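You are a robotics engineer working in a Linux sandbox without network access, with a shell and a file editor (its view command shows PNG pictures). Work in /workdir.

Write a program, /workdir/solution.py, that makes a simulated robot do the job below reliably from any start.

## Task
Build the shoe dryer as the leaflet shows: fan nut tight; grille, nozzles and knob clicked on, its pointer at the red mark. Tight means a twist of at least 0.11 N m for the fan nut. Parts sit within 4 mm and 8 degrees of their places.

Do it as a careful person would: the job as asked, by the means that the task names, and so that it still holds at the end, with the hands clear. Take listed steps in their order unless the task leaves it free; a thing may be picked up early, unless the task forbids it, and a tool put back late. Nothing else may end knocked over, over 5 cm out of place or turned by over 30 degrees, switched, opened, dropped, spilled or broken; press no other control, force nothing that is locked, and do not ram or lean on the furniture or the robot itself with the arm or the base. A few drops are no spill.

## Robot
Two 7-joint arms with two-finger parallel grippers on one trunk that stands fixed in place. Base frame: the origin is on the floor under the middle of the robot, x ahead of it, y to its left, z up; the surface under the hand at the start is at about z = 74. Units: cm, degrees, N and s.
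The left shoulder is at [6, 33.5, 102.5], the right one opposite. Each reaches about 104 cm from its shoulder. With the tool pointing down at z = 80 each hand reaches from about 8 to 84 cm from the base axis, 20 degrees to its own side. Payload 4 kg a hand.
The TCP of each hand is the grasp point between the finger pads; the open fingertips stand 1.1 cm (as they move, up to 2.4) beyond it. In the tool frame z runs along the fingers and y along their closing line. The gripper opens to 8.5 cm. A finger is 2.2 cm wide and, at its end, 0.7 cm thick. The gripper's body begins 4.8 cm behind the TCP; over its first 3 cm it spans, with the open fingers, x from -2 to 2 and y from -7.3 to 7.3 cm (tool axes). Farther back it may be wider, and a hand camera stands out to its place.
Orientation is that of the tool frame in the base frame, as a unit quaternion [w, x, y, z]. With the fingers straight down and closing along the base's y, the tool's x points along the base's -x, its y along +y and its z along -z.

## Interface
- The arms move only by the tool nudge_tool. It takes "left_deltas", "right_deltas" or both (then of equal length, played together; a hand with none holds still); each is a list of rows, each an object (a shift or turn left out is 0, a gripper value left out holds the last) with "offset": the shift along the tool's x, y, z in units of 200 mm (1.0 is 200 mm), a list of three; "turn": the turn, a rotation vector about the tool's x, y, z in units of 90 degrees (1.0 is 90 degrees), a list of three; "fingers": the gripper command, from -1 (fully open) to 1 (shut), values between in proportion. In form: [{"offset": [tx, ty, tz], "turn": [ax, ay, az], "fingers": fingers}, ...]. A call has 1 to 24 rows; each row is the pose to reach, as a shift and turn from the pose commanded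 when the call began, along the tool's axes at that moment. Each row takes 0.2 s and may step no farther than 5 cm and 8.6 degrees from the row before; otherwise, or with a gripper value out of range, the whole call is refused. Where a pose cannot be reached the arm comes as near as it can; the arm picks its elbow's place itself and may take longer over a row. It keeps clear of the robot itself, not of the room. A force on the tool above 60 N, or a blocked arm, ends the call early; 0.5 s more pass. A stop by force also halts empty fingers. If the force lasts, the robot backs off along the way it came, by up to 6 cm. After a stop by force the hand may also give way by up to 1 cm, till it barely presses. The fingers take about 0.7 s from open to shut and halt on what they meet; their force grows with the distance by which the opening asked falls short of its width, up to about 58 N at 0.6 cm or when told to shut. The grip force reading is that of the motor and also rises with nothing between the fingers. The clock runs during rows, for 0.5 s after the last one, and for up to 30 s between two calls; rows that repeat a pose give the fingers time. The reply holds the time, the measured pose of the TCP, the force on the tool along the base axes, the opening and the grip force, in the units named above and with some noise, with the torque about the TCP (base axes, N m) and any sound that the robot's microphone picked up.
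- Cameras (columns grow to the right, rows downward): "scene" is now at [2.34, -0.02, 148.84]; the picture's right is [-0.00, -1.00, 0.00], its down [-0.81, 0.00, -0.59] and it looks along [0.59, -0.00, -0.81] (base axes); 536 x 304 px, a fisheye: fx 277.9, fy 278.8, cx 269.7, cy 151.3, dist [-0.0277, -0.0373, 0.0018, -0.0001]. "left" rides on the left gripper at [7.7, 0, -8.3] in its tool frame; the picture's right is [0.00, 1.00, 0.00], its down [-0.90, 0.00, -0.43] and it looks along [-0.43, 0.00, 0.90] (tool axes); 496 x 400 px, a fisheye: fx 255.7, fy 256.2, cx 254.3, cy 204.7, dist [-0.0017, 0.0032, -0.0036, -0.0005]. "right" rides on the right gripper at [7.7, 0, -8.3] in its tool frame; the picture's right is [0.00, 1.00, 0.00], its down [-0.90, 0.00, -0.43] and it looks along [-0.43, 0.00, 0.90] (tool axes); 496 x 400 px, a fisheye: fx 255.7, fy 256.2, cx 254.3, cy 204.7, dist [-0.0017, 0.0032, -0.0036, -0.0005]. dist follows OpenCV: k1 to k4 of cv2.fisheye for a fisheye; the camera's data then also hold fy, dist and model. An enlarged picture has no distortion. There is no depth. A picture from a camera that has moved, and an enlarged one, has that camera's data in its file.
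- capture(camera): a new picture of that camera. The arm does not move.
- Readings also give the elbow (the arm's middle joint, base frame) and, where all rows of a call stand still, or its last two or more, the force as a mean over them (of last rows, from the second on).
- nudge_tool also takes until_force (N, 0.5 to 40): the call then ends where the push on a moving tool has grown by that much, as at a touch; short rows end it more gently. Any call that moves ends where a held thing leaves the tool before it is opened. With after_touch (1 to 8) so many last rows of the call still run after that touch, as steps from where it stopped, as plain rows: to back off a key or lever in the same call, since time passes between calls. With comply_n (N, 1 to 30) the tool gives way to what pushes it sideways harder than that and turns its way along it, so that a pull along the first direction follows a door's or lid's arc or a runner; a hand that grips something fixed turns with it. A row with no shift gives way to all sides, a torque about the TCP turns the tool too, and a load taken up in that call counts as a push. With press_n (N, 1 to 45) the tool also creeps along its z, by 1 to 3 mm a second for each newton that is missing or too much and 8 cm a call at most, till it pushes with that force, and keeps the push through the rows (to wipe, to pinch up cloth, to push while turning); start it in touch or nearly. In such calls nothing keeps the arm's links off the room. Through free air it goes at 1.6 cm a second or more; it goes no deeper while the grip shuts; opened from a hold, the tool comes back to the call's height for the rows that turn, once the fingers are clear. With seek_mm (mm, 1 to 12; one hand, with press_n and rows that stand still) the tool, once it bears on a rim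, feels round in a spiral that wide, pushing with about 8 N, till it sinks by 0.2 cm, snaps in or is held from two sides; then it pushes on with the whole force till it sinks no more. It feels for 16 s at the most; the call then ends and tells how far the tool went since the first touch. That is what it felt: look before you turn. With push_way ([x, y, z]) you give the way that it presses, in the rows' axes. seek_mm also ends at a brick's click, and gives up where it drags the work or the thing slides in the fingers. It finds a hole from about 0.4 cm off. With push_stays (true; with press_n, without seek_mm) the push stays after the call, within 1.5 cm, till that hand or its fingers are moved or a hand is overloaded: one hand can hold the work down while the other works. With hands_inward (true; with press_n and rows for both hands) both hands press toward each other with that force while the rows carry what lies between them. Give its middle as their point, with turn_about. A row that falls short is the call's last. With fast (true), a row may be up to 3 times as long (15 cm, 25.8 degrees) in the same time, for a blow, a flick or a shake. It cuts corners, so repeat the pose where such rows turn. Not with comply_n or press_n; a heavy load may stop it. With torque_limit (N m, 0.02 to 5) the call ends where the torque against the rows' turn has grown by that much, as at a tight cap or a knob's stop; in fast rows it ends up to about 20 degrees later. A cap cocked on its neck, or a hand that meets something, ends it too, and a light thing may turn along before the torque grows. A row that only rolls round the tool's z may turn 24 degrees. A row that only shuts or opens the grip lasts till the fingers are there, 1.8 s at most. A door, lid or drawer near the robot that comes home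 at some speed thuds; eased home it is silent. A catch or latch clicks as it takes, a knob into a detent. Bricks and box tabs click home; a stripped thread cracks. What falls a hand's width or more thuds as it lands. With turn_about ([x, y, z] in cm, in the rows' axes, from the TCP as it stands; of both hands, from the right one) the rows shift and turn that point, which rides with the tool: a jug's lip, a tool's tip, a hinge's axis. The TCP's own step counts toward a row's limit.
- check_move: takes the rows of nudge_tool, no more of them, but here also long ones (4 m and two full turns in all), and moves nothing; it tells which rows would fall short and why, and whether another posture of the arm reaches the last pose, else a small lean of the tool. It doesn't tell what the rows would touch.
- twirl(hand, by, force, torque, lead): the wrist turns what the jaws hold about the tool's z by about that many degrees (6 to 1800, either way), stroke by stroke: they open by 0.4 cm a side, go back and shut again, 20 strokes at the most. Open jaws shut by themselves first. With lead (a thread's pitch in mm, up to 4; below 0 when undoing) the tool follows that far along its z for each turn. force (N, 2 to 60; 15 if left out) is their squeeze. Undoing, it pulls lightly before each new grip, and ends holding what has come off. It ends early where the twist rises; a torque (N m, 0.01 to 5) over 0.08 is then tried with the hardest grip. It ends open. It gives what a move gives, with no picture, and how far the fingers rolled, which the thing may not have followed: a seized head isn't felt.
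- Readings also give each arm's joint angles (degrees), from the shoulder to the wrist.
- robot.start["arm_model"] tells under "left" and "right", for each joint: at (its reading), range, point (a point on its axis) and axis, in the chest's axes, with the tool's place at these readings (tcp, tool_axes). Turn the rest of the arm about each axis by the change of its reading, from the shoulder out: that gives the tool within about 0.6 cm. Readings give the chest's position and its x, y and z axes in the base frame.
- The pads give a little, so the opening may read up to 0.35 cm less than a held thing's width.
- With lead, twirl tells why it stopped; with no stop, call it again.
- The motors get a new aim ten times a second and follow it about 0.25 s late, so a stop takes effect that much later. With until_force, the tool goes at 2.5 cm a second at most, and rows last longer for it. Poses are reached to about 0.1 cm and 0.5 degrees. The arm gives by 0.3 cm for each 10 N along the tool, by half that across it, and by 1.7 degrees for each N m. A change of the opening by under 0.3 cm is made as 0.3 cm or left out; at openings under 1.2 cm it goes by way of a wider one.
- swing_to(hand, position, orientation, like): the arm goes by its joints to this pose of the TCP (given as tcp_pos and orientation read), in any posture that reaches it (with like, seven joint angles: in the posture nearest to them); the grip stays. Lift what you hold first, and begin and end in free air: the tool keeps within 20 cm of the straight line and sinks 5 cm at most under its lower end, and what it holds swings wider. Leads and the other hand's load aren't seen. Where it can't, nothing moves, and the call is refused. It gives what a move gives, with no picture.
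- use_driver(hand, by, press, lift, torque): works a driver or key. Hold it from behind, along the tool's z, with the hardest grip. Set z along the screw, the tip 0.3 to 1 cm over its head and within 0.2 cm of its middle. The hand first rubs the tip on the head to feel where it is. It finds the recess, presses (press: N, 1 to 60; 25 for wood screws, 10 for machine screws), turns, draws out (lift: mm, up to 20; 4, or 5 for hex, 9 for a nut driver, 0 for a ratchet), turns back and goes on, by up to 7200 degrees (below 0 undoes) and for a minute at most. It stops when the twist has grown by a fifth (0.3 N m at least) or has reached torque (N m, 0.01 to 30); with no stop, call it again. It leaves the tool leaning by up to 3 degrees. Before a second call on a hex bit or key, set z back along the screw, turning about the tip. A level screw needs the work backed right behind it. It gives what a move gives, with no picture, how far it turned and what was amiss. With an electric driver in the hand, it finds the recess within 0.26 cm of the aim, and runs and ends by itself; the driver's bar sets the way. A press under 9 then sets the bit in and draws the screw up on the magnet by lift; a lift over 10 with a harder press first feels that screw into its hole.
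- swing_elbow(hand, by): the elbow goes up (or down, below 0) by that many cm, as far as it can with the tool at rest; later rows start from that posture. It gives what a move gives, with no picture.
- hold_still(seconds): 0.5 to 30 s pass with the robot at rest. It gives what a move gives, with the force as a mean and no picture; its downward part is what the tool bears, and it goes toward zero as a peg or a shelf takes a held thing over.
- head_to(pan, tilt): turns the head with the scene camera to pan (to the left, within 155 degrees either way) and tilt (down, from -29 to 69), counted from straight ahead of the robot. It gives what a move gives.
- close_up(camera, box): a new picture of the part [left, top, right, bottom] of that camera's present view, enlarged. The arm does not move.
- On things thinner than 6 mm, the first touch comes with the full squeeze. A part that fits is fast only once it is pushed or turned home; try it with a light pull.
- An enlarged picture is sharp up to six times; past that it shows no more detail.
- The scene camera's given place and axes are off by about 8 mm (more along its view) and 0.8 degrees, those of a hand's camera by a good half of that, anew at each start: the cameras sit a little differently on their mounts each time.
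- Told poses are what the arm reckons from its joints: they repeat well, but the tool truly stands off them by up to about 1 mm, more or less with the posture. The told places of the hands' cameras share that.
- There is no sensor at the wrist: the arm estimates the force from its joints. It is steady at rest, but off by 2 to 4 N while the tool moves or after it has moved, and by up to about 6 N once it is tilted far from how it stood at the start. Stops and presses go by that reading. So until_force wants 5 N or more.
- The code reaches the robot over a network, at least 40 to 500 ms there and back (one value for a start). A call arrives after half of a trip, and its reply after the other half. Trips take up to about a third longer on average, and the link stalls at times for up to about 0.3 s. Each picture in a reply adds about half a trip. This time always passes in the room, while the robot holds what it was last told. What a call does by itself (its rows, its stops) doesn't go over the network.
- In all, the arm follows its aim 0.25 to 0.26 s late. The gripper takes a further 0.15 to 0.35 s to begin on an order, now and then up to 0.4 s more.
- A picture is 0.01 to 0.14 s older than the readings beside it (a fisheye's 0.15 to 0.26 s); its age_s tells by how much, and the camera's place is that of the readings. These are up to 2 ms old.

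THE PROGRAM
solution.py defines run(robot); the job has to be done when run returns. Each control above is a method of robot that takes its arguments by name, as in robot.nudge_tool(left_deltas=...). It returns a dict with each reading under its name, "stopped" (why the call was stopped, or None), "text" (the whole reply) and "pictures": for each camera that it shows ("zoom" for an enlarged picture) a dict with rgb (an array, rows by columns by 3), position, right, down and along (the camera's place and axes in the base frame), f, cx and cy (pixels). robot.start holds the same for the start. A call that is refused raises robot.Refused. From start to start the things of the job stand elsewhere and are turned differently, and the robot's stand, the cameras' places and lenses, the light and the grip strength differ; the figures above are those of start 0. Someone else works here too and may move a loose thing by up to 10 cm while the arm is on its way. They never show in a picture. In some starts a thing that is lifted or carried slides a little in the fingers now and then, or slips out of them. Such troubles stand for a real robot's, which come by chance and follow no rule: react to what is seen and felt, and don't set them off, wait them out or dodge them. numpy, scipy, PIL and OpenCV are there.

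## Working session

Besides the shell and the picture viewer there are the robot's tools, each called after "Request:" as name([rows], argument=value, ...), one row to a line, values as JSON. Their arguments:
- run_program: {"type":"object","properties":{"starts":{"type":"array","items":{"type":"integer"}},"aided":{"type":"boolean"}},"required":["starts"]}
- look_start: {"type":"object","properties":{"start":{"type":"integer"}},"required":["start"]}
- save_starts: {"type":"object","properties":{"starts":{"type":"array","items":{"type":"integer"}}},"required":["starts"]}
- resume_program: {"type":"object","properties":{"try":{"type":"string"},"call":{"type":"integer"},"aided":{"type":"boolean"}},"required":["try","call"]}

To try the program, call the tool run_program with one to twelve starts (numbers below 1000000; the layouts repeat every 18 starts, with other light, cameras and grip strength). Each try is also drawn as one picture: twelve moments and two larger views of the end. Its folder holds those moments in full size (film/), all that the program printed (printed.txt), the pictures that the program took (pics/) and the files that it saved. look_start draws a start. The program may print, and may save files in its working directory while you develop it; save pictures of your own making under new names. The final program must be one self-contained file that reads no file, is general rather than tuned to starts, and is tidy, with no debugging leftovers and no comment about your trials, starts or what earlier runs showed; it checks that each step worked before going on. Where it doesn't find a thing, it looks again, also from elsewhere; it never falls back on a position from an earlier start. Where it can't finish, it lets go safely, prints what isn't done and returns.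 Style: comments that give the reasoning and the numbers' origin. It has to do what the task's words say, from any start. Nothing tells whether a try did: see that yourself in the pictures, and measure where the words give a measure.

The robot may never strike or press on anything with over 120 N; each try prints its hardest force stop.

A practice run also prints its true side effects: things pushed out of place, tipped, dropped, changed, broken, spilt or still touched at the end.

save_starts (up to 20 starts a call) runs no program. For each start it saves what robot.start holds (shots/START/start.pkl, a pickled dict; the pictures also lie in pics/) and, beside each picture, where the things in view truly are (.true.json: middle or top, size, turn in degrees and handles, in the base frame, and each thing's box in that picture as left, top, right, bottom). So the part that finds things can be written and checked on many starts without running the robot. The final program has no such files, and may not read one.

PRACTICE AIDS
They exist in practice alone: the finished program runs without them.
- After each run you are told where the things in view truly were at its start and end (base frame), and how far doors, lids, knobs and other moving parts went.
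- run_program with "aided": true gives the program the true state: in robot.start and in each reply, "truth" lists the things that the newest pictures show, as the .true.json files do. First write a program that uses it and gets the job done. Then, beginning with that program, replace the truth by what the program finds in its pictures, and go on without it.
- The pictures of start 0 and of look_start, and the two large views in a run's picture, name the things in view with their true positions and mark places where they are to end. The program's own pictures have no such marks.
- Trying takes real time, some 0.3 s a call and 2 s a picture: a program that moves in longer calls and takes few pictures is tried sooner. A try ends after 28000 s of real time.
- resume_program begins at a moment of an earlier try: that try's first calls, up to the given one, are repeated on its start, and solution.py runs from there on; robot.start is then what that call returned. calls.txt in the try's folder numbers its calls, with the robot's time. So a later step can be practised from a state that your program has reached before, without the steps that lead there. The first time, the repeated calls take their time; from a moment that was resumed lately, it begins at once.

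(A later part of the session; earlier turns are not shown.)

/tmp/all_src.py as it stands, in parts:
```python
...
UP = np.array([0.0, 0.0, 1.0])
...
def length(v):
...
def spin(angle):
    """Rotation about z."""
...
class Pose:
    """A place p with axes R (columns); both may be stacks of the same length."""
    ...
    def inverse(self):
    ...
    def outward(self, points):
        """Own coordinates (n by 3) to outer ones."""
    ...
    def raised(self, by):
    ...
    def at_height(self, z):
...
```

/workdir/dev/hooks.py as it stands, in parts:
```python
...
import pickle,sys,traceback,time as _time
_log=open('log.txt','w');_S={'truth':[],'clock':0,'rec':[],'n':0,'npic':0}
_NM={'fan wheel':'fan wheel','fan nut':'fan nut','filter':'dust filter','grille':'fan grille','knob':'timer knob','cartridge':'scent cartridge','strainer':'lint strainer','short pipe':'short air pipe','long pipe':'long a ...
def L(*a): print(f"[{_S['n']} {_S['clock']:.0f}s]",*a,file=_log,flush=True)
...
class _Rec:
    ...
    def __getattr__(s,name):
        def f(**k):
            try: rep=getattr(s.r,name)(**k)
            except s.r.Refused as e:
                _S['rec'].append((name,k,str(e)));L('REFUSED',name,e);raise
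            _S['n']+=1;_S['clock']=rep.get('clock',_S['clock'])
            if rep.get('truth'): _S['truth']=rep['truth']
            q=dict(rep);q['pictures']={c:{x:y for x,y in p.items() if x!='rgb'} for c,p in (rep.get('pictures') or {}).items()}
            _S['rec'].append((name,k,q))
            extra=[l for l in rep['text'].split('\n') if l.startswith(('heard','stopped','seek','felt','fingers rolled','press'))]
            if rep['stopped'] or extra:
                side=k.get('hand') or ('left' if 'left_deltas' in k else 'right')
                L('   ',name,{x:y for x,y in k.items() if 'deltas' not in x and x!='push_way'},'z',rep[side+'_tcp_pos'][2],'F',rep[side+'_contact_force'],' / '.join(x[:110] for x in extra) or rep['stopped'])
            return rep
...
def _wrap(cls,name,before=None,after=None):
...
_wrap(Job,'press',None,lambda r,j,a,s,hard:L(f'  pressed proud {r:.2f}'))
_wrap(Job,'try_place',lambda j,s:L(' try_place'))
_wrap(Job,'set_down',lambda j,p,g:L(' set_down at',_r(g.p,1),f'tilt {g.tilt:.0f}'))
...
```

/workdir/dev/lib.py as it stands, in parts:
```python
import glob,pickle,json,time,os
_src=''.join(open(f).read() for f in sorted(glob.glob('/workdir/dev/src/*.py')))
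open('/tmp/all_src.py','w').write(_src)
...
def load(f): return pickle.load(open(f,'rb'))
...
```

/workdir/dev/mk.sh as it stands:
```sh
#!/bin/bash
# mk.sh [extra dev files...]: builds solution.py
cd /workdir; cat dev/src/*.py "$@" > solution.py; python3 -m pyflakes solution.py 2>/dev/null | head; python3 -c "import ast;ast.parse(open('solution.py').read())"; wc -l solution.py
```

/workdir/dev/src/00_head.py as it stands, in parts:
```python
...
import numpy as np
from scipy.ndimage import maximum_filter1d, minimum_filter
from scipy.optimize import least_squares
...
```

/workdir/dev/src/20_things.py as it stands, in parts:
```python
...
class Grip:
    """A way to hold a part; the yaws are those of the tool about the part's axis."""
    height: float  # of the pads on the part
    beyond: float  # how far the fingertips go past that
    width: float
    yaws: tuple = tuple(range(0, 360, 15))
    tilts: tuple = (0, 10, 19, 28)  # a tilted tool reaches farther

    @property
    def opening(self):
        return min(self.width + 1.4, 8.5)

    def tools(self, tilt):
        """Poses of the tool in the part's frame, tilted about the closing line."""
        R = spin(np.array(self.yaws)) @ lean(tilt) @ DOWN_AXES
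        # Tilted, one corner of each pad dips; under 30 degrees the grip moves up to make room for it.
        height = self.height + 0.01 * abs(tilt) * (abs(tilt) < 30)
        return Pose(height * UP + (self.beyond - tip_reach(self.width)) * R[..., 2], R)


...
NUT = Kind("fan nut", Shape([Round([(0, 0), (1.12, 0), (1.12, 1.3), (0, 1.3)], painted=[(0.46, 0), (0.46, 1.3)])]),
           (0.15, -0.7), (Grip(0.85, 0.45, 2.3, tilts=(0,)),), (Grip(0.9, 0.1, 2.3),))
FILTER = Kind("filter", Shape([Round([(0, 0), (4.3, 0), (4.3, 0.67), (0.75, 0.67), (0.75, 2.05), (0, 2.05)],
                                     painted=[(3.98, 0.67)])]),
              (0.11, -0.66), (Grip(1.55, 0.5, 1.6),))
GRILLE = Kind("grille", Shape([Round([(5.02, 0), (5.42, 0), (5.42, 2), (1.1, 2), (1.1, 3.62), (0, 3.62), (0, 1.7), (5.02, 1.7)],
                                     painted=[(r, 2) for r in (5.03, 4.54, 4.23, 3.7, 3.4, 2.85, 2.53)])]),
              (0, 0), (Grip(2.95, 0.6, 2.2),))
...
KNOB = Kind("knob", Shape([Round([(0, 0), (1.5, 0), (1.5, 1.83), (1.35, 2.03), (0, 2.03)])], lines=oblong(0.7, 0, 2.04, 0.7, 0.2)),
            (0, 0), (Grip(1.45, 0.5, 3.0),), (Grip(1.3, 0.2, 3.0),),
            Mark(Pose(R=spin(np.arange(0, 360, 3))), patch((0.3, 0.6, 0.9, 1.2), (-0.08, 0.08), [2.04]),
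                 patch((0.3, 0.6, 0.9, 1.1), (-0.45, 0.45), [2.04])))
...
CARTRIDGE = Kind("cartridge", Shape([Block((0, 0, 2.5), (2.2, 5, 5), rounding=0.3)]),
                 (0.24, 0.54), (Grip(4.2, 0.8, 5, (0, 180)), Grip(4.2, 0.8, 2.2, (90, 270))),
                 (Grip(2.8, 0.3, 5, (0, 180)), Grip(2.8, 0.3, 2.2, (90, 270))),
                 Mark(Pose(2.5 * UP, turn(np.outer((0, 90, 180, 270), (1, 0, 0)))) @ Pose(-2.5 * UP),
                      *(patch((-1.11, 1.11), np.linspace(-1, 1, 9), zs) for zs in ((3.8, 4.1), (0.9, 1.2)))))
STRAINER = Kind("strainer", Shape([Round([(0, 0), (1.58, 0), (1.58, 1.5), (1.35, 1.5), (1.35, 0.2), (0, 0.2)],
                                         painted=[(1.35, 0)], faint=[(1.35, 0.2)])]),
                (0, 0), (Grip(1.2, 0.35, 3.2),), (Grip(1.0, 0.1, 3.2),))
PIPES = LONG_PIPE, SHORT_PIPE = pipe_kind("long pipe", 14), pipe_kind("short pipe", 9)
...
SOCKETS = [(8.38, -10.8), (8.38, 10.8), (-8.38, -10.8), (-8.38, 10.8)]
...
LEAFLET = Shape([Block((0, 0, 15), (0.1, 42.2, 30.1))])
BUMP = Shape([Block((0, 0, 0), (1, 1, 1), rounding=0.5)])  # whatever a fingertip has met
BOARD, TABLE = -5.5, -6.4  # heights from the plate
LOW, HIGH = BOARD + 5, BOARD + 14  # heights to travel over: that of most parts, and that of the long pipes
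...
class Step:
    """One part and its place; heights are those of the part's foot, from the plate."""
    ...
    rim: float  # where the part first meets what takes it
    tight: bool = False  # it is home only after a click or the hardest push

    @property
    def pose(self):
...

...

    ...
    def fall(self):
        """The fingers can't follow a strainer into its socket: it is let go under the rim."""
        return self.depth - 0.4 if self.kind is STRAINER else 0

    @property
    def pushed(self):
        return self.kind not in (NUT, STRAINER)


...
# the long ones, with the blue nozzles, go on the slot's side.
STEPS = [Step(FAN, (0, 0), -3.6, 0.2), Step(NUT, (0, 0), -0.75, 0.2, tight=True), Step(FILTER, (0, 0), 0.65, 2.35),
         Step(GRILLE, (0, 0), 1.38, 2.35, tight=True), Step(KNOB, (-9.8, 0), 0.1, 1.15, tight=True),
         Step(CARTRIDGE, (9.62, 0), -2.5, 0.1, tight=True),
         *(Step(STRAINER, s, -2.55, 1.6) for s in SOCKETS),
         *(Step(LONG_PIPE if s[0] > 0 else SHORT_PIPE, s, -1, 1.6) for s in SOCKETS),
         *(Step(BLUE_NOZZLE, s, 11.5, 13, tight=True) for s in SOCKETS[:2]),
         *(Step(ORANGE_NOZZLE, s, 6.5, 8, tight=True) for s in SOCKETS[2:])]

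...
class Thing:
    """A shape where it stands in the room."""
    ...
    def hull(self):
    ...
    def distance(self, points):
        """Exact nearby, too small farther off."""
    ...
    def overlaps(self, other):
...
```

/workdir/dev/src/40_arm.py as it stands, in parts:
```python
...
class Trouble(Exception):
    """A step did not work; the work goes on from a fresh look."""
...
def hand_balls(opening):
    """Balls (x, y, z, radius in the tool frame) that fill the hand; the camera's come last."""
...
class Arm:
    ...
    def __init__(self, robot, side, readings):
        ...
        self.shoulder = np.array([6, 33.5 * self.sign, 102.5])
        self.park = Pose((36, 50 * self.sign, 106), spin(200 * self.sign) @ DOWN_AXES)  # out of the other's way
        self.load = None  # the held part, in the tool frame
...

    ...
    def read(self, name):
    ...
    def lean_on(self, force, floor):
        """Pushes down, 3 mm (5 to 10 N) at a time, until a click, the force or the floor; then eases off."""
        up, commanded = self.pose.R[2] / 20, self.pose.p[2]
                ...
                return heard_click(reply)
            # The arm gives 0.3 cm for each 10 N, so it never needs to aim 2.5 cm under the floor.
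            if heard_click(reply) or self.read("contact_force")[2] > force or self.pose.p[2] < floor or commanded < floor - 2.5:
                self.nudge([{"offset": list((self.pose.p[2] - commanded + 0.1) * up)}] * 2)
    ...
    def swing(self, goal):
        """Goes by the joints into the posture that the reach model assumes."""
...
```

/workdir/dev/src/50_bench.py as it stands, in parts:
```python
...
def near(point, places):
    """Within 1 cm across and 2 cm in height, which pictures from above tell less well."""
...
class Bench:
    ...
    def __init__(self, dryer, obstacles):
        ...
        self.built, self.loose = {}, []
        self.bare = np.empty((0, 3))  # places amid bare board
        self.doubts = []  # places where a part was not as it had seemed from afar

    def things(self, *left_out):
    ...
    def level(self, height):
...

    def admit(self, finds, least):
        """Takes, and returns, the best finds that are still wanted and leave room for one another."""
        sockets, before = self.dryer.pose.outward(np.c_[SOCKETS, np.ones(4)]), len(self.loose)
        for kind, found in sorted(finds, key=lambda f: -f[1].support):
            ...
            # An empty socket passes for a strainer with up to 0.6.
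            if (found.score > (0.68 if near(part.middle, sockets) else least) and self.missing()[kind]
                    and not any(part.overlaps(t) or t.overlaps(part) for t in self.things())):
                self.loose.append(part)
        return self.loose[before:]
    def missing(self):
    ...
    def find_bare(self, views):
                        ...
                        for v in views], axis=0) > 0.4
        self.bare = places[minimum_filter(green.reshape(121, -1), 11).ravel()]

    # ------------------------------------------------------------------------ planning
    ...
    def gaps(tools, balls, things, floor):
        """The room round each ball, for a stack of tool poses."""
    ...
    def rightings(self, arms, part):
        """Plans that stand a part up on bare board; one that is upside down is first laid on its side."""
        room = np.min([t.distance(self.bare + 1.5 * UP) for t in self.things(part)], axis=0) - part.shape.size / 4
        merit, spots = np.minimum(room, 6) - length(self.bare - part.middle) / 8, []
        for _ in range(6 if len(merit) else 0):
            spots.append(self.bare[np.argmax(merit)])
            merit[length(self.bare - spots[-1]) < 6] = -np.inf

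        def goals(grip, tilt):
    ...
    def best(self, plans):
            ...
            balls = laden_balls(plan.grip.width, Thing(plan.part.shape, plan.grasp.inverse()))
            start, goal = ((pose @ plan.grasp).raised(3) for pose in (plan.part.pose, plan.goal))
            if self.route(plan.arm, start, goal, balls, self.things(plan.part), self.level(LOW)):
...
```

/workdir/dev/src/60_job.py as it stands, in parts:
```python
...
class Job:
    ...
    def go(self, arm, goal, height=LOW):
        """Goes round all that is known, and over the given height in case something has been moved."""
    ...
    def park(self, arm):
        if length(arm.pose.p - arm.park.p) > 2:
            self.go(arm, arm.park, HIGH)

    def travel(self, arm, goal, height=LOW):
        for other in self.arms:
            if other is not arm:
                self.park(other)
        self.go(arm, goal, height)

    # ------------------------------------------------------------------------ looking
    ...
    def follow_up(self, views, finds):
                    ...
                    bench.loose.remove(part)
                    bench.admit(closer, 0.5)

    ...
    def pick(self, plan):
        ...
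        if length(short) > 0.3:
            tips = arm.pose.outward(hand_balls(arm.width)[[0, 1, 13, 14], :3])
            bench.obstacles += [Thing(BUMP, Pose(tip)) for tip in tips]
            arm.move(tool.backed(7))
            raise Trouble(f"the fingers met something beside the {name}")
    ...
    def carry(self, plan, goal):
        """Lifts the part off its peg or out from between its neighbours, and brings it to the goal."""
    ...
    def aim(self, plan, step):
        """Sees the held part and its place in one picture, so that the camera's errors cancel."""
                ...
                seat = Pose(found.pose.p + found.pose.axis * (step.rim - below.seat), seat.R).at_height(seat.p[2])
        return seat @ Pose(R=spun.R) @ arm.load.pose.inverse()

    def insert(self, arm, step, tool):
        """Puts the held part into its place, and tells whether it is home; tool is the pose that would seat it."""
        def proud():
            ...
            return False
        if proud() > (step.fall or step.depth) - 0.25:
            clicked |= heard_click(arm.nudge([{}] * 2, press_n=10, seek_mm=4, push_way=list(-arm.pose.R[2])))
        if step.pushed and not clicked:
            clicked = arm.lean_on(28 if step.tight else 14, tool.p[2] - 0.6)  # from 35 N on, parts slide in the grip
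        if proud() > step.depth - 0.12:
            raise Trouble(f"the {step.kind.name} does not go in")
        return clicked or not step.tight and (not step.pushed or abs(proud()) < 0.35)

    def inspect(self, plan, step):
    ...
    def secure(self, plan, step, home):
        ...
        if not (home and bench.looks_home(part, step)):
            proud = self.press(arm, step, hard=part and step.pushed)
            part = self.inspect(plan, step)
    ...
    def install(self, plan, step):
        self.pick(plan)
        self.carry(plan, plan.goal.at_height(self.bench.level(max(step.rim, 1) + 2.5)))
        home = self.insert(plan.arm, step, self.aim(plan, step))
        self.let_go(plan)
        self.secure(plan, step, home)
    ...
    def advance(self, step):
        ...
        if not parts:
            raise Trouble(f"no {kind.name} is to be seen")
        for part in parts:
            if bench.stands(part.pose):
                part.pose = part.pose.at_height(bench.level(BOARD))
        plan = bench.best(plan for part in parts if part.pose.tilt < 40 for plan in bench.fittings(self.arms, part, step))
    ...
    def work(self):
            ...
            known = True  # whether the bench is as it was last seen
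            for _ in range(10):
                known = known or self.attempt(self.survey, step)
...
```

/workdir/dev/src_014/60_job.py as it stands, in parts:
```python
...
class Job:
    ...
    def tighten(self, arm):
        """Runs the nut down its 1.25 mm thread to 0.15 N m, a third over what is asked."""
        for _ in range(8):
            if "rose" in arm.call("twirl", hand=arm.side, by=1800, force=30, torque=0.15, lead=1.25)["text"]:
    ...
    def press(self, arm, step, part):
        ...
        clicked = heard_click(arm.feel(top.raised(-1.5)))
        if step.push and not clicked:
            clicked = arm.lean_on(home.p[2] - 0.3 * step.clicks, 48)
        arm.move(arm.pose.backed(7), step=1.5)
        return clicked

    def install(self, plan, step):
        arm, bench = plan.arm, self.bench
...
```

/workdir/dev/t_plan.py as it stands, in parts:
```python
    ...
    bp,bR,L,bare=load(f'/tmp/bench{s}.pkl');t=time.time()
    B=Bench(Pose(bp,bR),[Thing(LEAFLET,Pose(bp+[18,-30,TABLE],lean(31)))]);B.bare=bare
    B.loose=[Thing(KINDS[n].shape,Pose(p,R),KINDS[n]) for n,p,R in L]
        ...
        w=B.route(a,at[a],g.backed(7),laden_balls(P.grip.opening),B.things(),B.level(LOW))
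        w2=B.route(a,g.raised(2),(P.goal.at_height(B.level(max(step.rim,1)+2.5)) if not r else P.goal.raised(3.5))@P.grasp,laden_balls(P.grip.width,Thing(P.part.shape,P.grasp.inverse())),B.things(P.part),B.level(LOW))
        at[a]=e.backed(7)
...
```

```bash
cd /workdir; python3 dev/calls.py 016_start4 250 263 2>/dev/null| cut -c1-120; python3 dev/calls.py 016_start4 167 178 2>/dev/null| cut -c1-120; python3 dev/calls.py 016_start4 228 244 2>/dev/null| cut -c1-120; grep "examined" runs/016_start7/log.txt | awk '{print $4,$5,$6,$8}' | sort -k4 -n | tail -50 | tr '\n' ';'
```

```text
250 nudge_tool l 13 {'until_force': 9} [68.83, -1.89, 85.48] tilt 19 F [-1.1, 0.3, 1.1] w 0.0 stopped in row 13 (left ha
251 nudge_tool l 2 {} [68.84, -1.91, 85.46] tilt 19 F [-1.9, 0.7, 4.0] w 0.0  
252 nudge_tool l 2 {} [68.84, -1.91, 85.44] tilt 19 F [-3.1, 1.5, 7.5] w 0.0  
253 nudge_tool l 2 {} [68.84, -1.91, 85.43] tilt 19 F [-4.6, 2.4, 11.3] w 0.0  
254 nudge_tool l 2 {} [68.84, -1.89, 85.41] tilt 20 F [-6.0, 3.2, 14.8] w 0.0  
255 nudge_tool l 2 {} [68.86, -1.9, 85.44] tilt 20 F [-6.4, 3.4, 18.4] w 0.0  
256 nudge_tool l 2 {} [68.85, -1.9, 85.43] tilt 20 F [-6.8, 4.0, 21.6] w 0.0  
257 nudge_tool l 2 {} [68.97, -1.9, 85.43] tilt 20 F [-7.4, 4.5, 24.4] w 0.0  
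258 nudge_tool l 2 {} [69.04, -1.9, 85.44] tilt 20 F [-7.2, 4.9, 27.6] w 0.0  
259 nudge_tool l 2 {} [69.15, -1.9, 85.45] tilt 20 F [-7.6, 5.5, 30.1] w 0.0  
260 nudge_tool l 2 {} [69.15, -1.9, 85.45] tilt 20 F [-9.9, 6.5, 33.7] w 0.0  
261 nudge_tool l 2 {} [69.16, -1.9, 85.45] tilt 21 F [-11.5, 7.5, 37.3] w 0.0  
262 nudge_tool l 2 {} [68.77, -1.95, 85.49] tilt 19 F [0.9, 0.1, -0.3] w 0.0  
263 nudge_tool l 7 {} [66.53, -1.86, 92.17] tilt 19 F [-0.9, 0.6, -1.7] w 0.0  
167 nudge_tool r 9 {'until_force': 9} [58.99, -1.88, 87.9] tilt 0 F [-1.4, 1.2, 2.2] w 0.0 stopped in row 9 (right hand)
168 nudge_tool r 2 {} [59.0, -1.87, 87.88] tilt 0 F [-2.0, 0.8, 5.4] w 0.0  
169 nudge_tool r 2 {} [59.0, -1.86, 87.86] tilt 0 F [-3.1, 0.1, 9.4] w 0.0  
170 nudge_tool r 2 {} [59.01, -1.86, 87.85] tilt 0 F [-4.4, -0.8, 13.8] w 0.0  
171 nudge_tool r 2 {} [59.0, -1.89, 87.86] tilt 0 F [-5.6, -1.6, 18.1] w 0.0  
172 nudge_tool r 2 {} [59.0, -1.88, 87.85] tilt 0 F [-6.9, -2.5, 22.3] w 0.0  
173 nudge_tool r 2 {} [59.01, -1.88, 87.84] tilt 0 F [-8.1, -3.2, 26.5] w 0.0  
174 nudge_tool r 2 {} [59.02, -1.88, 87.84] tilt 0 F [-9.4, -4.1, 30.7] w 0.0  
175 nudge_tool r 2 {} [59.02, -1.87, 87.83] tilt 0 F [-10.7, -5.0, 35.0] w 0.0  
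176 nudge_tool r 2 {} [59.04, -1.86, 87.82] tilt 0 F [-11.3, -5.3, 37.6] w 0.0  
177 nudge_tool r 2 {} [58.97, -1.9, 87.78] tilt 1 F [-15.2, -6.7, 42.6] w 0.0  ['heard: snap']
178 nudge_tool r 2 {} [58.97, -1.9, 87.81] tilt 0 F [-0.7, 2.3, 0.6] w 0.0  
228 nudge_tool l 11 {'until_force': 9} [68.35, -1.9, 85.35] tilt 19 F [1.5, -2.1, 0.6] w 5.0 stopped in row 7 (left hand
229 nudge_tool l 2 {} [68.32, -1.89, 85.33] tilt 19 F [2.1, -2.9, 4.4] w 5.0  
230 nudge_tool l 2 {} [68.32, -1.88, 85.31] tilt 19 F [0.7, -1.8, 7.7] w 5.0  
231 nudge_tool l 2 {} [68.34, -1.9, 85.29] tilt 19 F [-0.1, -1.2, 10.0] w 5.0  
232 nudge_tool l 2 {} [68.37, -1.93, 85.0] tilt 19 F [-0.3, -2.0, 10.1] w 5.0  
233 nudge_tool l 2 {} [68.36, -1.95, 84.85] tilt 20 F [-0.4, -1.1, 11.1] w 5.0  
234 nudge_tool l 2 {} [68.35, -1.98, 84.46] tilt 20 F [-0.9, -0.7, 11.6] w 5.0  
235 nudge_tool l 2 {} [68.34, -1.98, 84.23] tilt 20 F [-1.0, -1.2, 11.7] w 5.0  
236 nudge_tool l 2 {} [68.34, -1.98, 83.91] tilt 20 F [0.0, -0.8, 11.2] w 5.0  
237 nudge_tool l 2 {} [68.33, -1.99, 83.62] tilt 20 F [0.5, -0.9, 11.9] w 5.0  
238 nudge_tool l 2 {} [68.34, -2.0, 83.4] tilt 19 F [1.1, 0.8, 11.6] w 5.0  
239 nudge_tool l 2 {} [68.35, -2.0, 83.39] tilt 19 F [0.3, 0.7, 15.3] w 5.0  
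240 nudge_tool l 2 {} [68.35, -2.0, 83.39] tilt 19 F [-1.8, 2.0, 20.3] w 5.0  
241 nudge_tool l 2 {} [68.36, -2.0, 83.38] tilt 19 F [-3.2, 2.7, 23.8] w 5.0  
242 nudge_tool l 2 {} [68.39, -2.0, 83.36] tilt 20 F [-3.0, 1.6, 24.6] w 5.0  
243 nudge_tool l 2 {} [68.39, -1.98, 83.35] tilt 20 F [-5.4, 3.5, 30.7] w 5.0  
244 nudge_tool l 2 {} [68.24, -1.98, 83.43] tilt 19 F [4.5, -3.0, -1.0] w 5.0  
[79.3, -43.9, 76.3] 0.41;[78.0, -36.1, 76.2] 0.43;[77.2, -24.1, 76.0] 0.44;[77.5, -35.9, 76.0] 0.44;[78.5, -52.0, 76.4] 0.44;[77.2, -24.7, 75.7] 0.45;[77.9, -35.7, 75.9] 0.45;[78.5, -52.0, 76.4] 0.46;[78.8, -51.9, 75.9] 0.46;[78.9, -37.9, 77.2] 0.48;[78.8, -51.9, 75.9] 0.49;[78.8, -52.0, 76.0] 0.49;[78.9, -37.6, 77.2] 0.49;[78.9, -37.8, 77.3] 0.49;[78.9, -37.8, 77.3] 0.49;[78.9, -37.9, 77.1] 0.49;[78.0, -24.8, 77.0] 0.50;[78.8, -52.0, 75.9] 0.50;[78.9, -37.8, 77.3] 0.50;[79.0, -37.9, 77.2] 0.50;[79.0, -37.9, 77.2] 0.50;[79.0, -37.9, 77.2] 0.50;[77.6, -37.9, 76.1] 0.51;[78.9, -53.5, 75.6] 0.51;[79.0, -37.9, 77.2] 0.51;[78.9, -38.1, 77.2] 0.52;[79.0, -37.9, 77.1] 0.52;[78.0, -36.0, 76.8] 0.53;[79.0, -37.8, 77.0] 0.53;[79.0, -37.9, 77.1] 0.53;[79.0, -37.9, 77.1] 0.53;[67.1, -22.2, 79.3] 0.55;[49.2, 31.9, 77.5] 0.64;[49.2, 31.9, 77.4] 0.66;[49.2, 31.9, 77.5] 0.66;[49.2, 31.9, 77.5] 0.66;[49.2, 32.0, 77.5] 0.66;[49.2, 31.9, 77.5] 0.68;[49.2, 31.9, 77.5] 0.68;[49.2, 31.9, 77.5] 0.69;[49.2, 31.9, 77.5] 0.69;[49.2, 32.0, 77.5] 0.69;[49.2, 31.9, 77.5] 0.70;[49.2, 31.9, 77.5] 0.71;[49.2, 31.9, 77.5] 0.71;[49.2, 31.9, 77.5] 0.71;[49.2, 32.0, 77.5] 0.71;[49.2, 31.9, 77.5] 0.72;[49.2, 31.9, 77.5] 0.72;[49.2, 32.0, 77.5] 0.72;
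```

```bash
cd /workdir; python3 - <<'E'
def sub(f,*pairs):
    p='/workdir/dev/src/'+f;s=open(p).read()
    for a,b in pairs:
        assert s.count(a)==1,(f,a,s.count(a))
        s=s.replace(a,b)
    open(p,'w').write(s)
sub('00_head.py',("from scipy.ndimage import maximum_filter1d, minimum_filter","from scipy.ndimage import distance_transform_edt, maximum_filter1d"))
sub('20_things.py',
("(Grip(1.2, 0.35, 3.2),), (Grip(1.0, 0.1, 3.2),))","(Grip(1.2, 0.35, 3.2),), (Grip(1.0, 0.1, 3.2),), straddle=2.2)"),
("    tight: bool = False  # it is home only after a click or the hardest push\n",
 "    push: float = 14  # through the grip, in which parts slide from 35 N on\n    clicks: bool = False\n"),
("""        return self.depth - 0.4 if self.kind is STRAINER else 0

    @property
    def pushed(self):
        return self.kind not in (NUT, STRAINER)
""","""        return self.depth - 0.55 if self.kind is STRAINER else 0
"""),
("""Step(NUT, (0, 0), -0.75, 0.2, tight=True), Step(FILTER, (0, 0), 0.65, 2.35),
         Step(GRILLE, (0, 0), 1.38, 2.35, tight=True), Step(KNOB, (-9.8, 0), 0.1, 1.15, tight=True),
         Step(CARTRIDGE, (9.62, 0), -2.5, 0.1, tight=True),
         *(Step(STRAINER, s, -2.55, 1.6) for s in SOCKETS),""",
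"""Step(NUT, (0, 0), -0.75, 0.2, push=0), Step(FILTER, (0, 0), 0.65, 2.35),
         Step(GRILLE, (0, 0), 1.38, 2.35, push=28, clicks=True), Step(KNOB, (-9.8, 0), 0.1, 1.15, push=28, clicks=True),
         Step(CARTRIDGE, (9.62, 0), -2.55, 0.1, push=28),
         *(Step(STRAINER, s, -2.55, 1.6, push=0) for s in SOCKETS),"""),
("11.5, 13, tight=True)","11.5, 13, push=28, clicks=True)"),("6.5, 8, tight=True)","6.5, 8, push=28, clicks=True)"))
sub('40_arm.py',
("Pose((36, 50 * self.sign, 106), spin(200","Pose((41, 52 * self.sign, 105), spin(200"),
("""    @property
    def held(self):""","""    @property
    def twisted(self):
        \"\"\"Near the shoulder the upper arm may wind itself up, away from the posture of the reach model.\"\"\"
        return abs(self.read("joint angles")[2]) > 60

    @property
    def held(self):"""),
("3 mm (5 to 10 N) at a time","3 mm (about 4 N) at a time"),
("# The arm gives 0.3 cm for each 10 N, so it never needs to aim 2.5 cm under the floor.","# Stretched out, the arm gives up to 0.9 cm for each 10 N, so 4.5 cm are enough for any push."),
("floor - 2.5","floor - 4.5"))
sub('50_bench.py',
("""        self.bare = np.empty((0, 3))  # places amid bare board
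        self.doubts = []  # places where a part was not as it had seemed from afar
""","""        self.bare = np.empty((0, 4))  # places on the board, and how far it is bare round them
        self.doubts = []  # places where a part was not as it had seemed from afar
        self.touches = []  # places where the fingers met something unseen
        self.entered = set()  # steps whose part has been let go in its place
"""),
("""    def admit(self, finds, least):
        \"\"\"Takes, and returns, the best finds that are still wanted and leave room for one another.\"\"\"
""","""    def may_rest(self, part):
        \"\"\"A real part bears on something, overlaps nothing, and is not one of the leaflet's drawings.\"\"\"
        things = self.things()
        return (min(part.hull[:, 2].min() - self.level(BOARD), *(t.distance(part.hull).min() for t in things)) < 0.8
                and not any(part.overlaps(t) or t.overlaps(part) for t in things)
                and not any(t.shape is LEAFLET and t.distance(part.hull).min() < 1.5 for t in things))

    def admit(self, finds, least):
        \"\"\"Takes, and returns, the best finds that are still wanted and leave room for one another.\"\"\"
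"""),
("""            if (found.score > (0.68 if near(part.middle, sockets) else least) and self.missing()[kind]
                    and not any(part.overlaps(t) or t.overlaps(part) for t in self.things())):
""","""            if found.score > (0.68 if near(part.middle, sockets) else least) and self.missing()[kind] and self.may_rest(part):
"""),
("        self.bare = places[minimum_filter(green.reshape(121, -1), 11).ravel()]\n",
 "        room = 0.5 * distance_transform_edt(green.reshape(121, -1)).ravel()\n        self.bare = np.c_[places, room][room > 2]\n"),
("""        room = np.min([t.distance(self.bare + 1.5 * UP) for t in self.things(part)], axis=0) - part.shape.size / 4
        merit, spots = np.minimum(room, 6) - length(self.bare - part.middle) / 8, []
        for _ in range(6 if len(merit) else 0):
            spots.append(self.bare[np.argmax(merit)])
            merit[length(self.bare - spots[-1]) < 6] = -np.inf
""","""        places, radius = self.bare[:, :3], length(part.shape.hull[:, :2]).max()
        room = np.min([t.distance(places + 1.5 * UP) for t in self.things()], axis=0) - radius
        merit = np.minimum(room, 6) + np.minimum(self.bare[:, 3] - radius, 2) - length(places - part.middle) / 8
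        free, spots = (room > 1) & (self.bare[:, 3] > radius), []
        while free.any() and len(spots) < 6:
            spots.append(places[free][np.argmax(merit[free])])
            free &= length(places - spots[-1]) > 6
"""))
sub('60_job.py',
("""            self.go(arm, arm.park, HIGH)

    def travel(self, arm, goal, height=LOW):
        for other in self.arms:
            if other is not arm:
""","""            self.go(arm, arm.park, HIGH)
        if arm.twisted:
            arm.swing(arm.park)

    def travel(self, arm, goal, height=LOW):
        for other in self.arms:
            if other is not arm or arm.twisted and not arm.load:
"""),
("bench.admit(closer, 0.5)","bench.admit(closer, 0.58)"),
("""            tips = arm.pose.outward(hand_balls(arm.width)[[0, 1, 13, 14], :3])
            bench.obstacles += [Thing(BUMP, Pose(tip)) for tip in tips]
""","""            if near(arm.pose.p, bench.touches):  # a second time: no picture has shown what is there
                bench.obstacles += [Thing(BUMP, Pose(tip)) for tip in arm.pose.outward(hand_balls(arm.width)[[0, 1, 13, 14], :3])]
            bench.touches.append(arm.pose.p)
"""),
("""        return seat @ Pose(R=spun.R) @ arm.load.pose.inverse()
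""","""        tool = seat @ Pose(R=spun.R) @ arm.load.pose.inverse()
        if step.fall and bench.gaps(tool.raised(step.fall), hand_balls(arm.width), [bench.dryer], -np.inf).min() < -0.05:
            raise Trouble(f"the {step.kind.name} has slid too deep between the fingers")
        return tool
"""),
("""        if proud() > (step.fall or step.depth) - 0.25:
""","""        if proud() > (step.fall or step.depth - 0.25):
"""),
("""        if step.pushed and not clicked:
            clicked = arm.lean_on(28 if step.tight else 14, tool.p[2] - 0.6)  # from 35 N on, parts slide in the grip
        if proud() > step.depth - 0.12:
            raise Trouble(f"the {step.kind.name} does not go in")
        return clicked or not step.tight and (not step.pushed or abs(proud()) < 0.35)
""","""        if step.push and not clicked:
            clicked = arm.lean_on(step.push, tool.p[2] - 0.6)
        if proud() > (step.fall + 0.1 if step.fall else step.depth - 0.12):
            raise Trouble(f"the {step.kind.name} does not go in")
        return clicked or not step.clicks and (not step.push or abs(proud()) < 0.3)
"""),
("hard=part and step.pushed","hard=part and step.push"),
("""        self.carry(plan, plan.goal.at_height(self.bench.level(max(step.rim, 1) + 2.5)))
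        home = self.insert(plan.arm, step, self.aim(plan, step))
""","""        self.carry(plan, plan.goal.raised(7))  # from here the camera sees past the part into its place
        home = self.insert(plan.arm, step, self.aim(plan, step))
        self.bench.entered.add(step)
"""),
("""            raise Trouble(f"no {kind.name} is to be seen")
""","""            raise Trouble(f"no {kind.name} is to be seen")
        if step in bench.entered and bench.missing()[kind]:
            raise Trouble(f"a {kind.name} may be stuck in its place")
"""),
("((pose @ plan.grasp).raised(3)","((pose @ plan.grasp).raised(3)") if 0 else ("for _ in range(10):","for _ in range(8):"))
p='/workdir/dev/hooks.py';s=open(p).read()
s=s.replace("            if rep.get('truth')","            if _S['clock']>_CAP: raise RuntimeError('time cap')\n            if rep.get('truth')").replace("_log=open","_CAP=2200\n_log=open")
s=s.replace("_wrap(Job,'try_place'","_wrap(Arm,'swing',lambda a,g:L(' swing',a.side,a.read('joint angles')))\n_wrap(Job,'try_place'")
open(p,'w').write(s)
p='/workdir/dev/t_plan.py';s=open(p).read()
s=s.replace("P.goal.at_height(B.level(max(step.rim,1)+2.5))","P.goal.raised(7)").replace("B.bare=bare","B.bare=bare if bare.shape[1]==4 else np.c_[bare,np.full(len(bare),3.)]")
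open(p,'w').write(s)
E
cat dev/t_find.py; python3 dev/t_plan.py 3 7 8 11 13
```

```text
import sys;sys.path.insert(0,'/workdir/dev')
from lib import *
NM={'fan wheel':'fan wheel','fan nut':'fan nut','dust filter':'filter','fan grille':'grille','timer knob':'knob','scent cartridge':'cartridge','lint strainer':'strainer','short air pipe':'short pipe','long air pipe':'long pipe','blue shoe nozzle':'blue nozzle','orange shoe nozzle':'orange nozzle'}
_ad=Bench.admit
def admit(self,finds,least):
    new=_ad(self,finds,least)
    for k,f in finds:
        for p in new:
            if p.pose is f.pose: p.score=f.score
    self.rej=getattr(self,'rej',[])+[(round(f.score,2),k.name) for k,f in finds if not any(Thing(k.shape,f.pose).overlaps(t) or t.overlaps(Thing(k.shape,f.pose)) for t in self.things())]
    return new
Bench.admit=admit
for s in map(int,sys.argv[1:]):
    d,V,b,T=survey_data(s);t=time.time()
    B=Bench(b,[]);D=B.find_standing(V);m=[k.name for k in B.missing()];rej=sorted(B.rej)[::-1][:3];B.admit(D+B.find_fallen(V,False),.45);B.find_bare(V)
    o=[]
    for p in B.loose:
        c=[x for x in T if NM[x['name']]==p.kind.name]
        x=min(c,key=lambda x:length(p.middle-x['centre'])) if c else None
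        e=length((p.middle-x['centre'])[:2]) if x else 0
        if e>.35 or p.score<.6 or p.pose.tilt>1: o.append(f"{p.kind.name[:5]} {p.score:.2f}"+(f"[{e:.2f}]" if e<1 else f"{p.middle.round(1)}")+(f" tilt{p.pose.tilt:.0f}" if p.pose.tilt>1 else ''))
    print(s,f'{time.time()-t:.0f}s','not standing',m,'rej',[(float(a),b) for a,b in rej],'missing',[k.name for k in B.missing()],'|',', '.join(o))
    pickle.dump((b.p,b.R,[(p.kind.name,p.pose.p,p.pose.R) for p in B.loose],B.bare),open(f'/tmp/bench{s}.pkl','wb'))
3 5s fan :r10(18,8)m-2 fan :r0(-9,7)m-2 filt:l10(-1,5)m1 gril:r10(34,8)m1 knob:r0(-91,-14)m1 cart:l10(89,-27)m1 stra:r19(6,-18)m-2 stra:l0(-8,1)m-0 stra:l0(-17,6)m-0 stra:l0(3,-3)m-0 long:l19(-0,-1)m1 long:l10(3,2)m2 shor:l0(-6,6)m3 shor:l0(-64,-3)m3 blue:l19(105,-1)m-0 blue:l10(-80,2)m1 oran:l0(4,6)m2 oran:l0(3,12)m2
7 5s fan :r0(2,6)m-1 fan :r0(-30,6)m-2 filt:r0(6,6)m1 gril:r0(1,6)m2 knob:r0(-55,121)m0 cart:r0(-13,-20)m1 stra:r0(-9,4)m-0 stra:r10(-15,0)m-1 stra:r0(11,-0)m-0 stra:l0(-21,4)m-1 long:r19(5,7)m0 long:l10(-4,-2)m2 shor:l10(6,6)m1 shor:l0(22,4)m3 blue:r0(32,4)m2 blue:l10(98,-2)m0 oran:r10(-3,40)m2 RIGHT oran:l45(-30,138)m-3 oran:l0(5,4)m2
8 5s fan :r0(12,1)m-1 fan :r0(26,1)m-1 filt:r0(3,1)m1 gril:r0(-3,1)m2 knob:r0(19,-35)m1 cart:r0(-31,-25)m2 stra:r0(8,-0)m-0 stra:r10(-14,-4)m-1 stra:l0(-13,8)m-1 stra:l0(7,-7)m-0 long:l28(-80,5)m-0 long:l10(3,3)m2 shor:l10(-7,-9)m2 shor:l0(26,-7)m3 blue:r0(29,-0)m2 blue:l10(104,3)m1 oran:l0(0,8)m1 RIGHT oran:l45(-39,128)m-4 oran:l0(6,-7)m2
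11 5s fan :r0(-5,3)m-1 fan :r0(-31,3)m-2 filt:r0(-24,3)m1 gril:r0(-7,3)m2 knob:r0(4,103)m1 cart:r10(120,-27)m1 stra:r0(11,1)m-0 stra:l10(-125,5)m-1 stra:l10(131,-5)m-1 stra:l0(-13,-4)m-0 long:l28(-75,8)m-1 long:l10(2,5)m1 shor:l10(-6,-5)m2 shor:l0(27,-4)m2 blue:r10(20,1)m1 blue:l19(105,6)m0 oran:l10(79,-5)m1 RIGHT oran:l45(35,132)m-4 oran:l0(-6,-4)m2
13 5s fan :r0(14,5)m-1 fan :r0(-37,5)m-2 filt:l0(5,-5)m1 gril:r0(5,5)m2 knob:r0(21,-33)m1 cart:l0(55,-30)m2 stra:r0(-1,4)m-0 stra:l0(-7,-6)m-1 stra:l0(-22,-5)m-1 stra:l0(10,0)m-1 long:l10(0,7)m2 long:l0(-3,-6)m3 shor:l0(-70,-5)m3 RIGHT shor:l75(13,146)m-6 shor:l0(-7,0)m3 blue:r10(7,4)m1 blue:l0(-67,-6)m2 oran:l0(3,-5)m2 oran:l0(-3,0)m2
```

```bash
cd /workdir; python3 dev/t_find.py 7 8 11 13 && python3 dev/t_plan.py 7 8 11 13 | grep -o "RIGHT[^ ]* [^ ]* [^ ]*\|NO[A-Z0-9]*"; dev/mk.sh dev/hooks.py
```

```text
7 22s not standing ['orange nozzle'] rej [(0.31, 'orange nozzle'), (0.31, 'orange nozzle'), (0.22, 'short pipe')] missing [] | short 0.60[0.06], orang 0.80[0.00] tilt86
8 20s not standing ['orange nozzle'] rej [(0.39, 'strainer'), (0.32, 'short pipe'), (0.31, 'orange nozzle')] missing [] | short 0.60[0.07], strai 0.67[0.37], orang 0.74[0.00] tilt90
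11 19s not standing ['orange nozzle'] rej [(0.5, 'short pipe'), (0.39, 'long pipe'), (0.34, 'strainer')] missing [] | filte 0.58[0.04], short 0.58[0.07], orang 0.74[0.00] tilt90
13 22s not standing ['short pipe'] rej [(0.29, 'short pipe'), (0.29, 'short pipe'), (0.27, 'long pipe')] missing [] | strai 0.65[0.38], short 0.59[0.36] tilt83
RIGHT oran:l45(-30,139)m-3 oran:l0(1,4)m2
RIGHT oran:l45(141,9)m-4 oran:l0(-3,-7)m2
RIGHT oran:l45(35,133)m-4 oran:l0(7,-4)m2
RIGHT shor:l75(13,147)m-6 shor:l0(-7,0)m3
1647 solution.py
```

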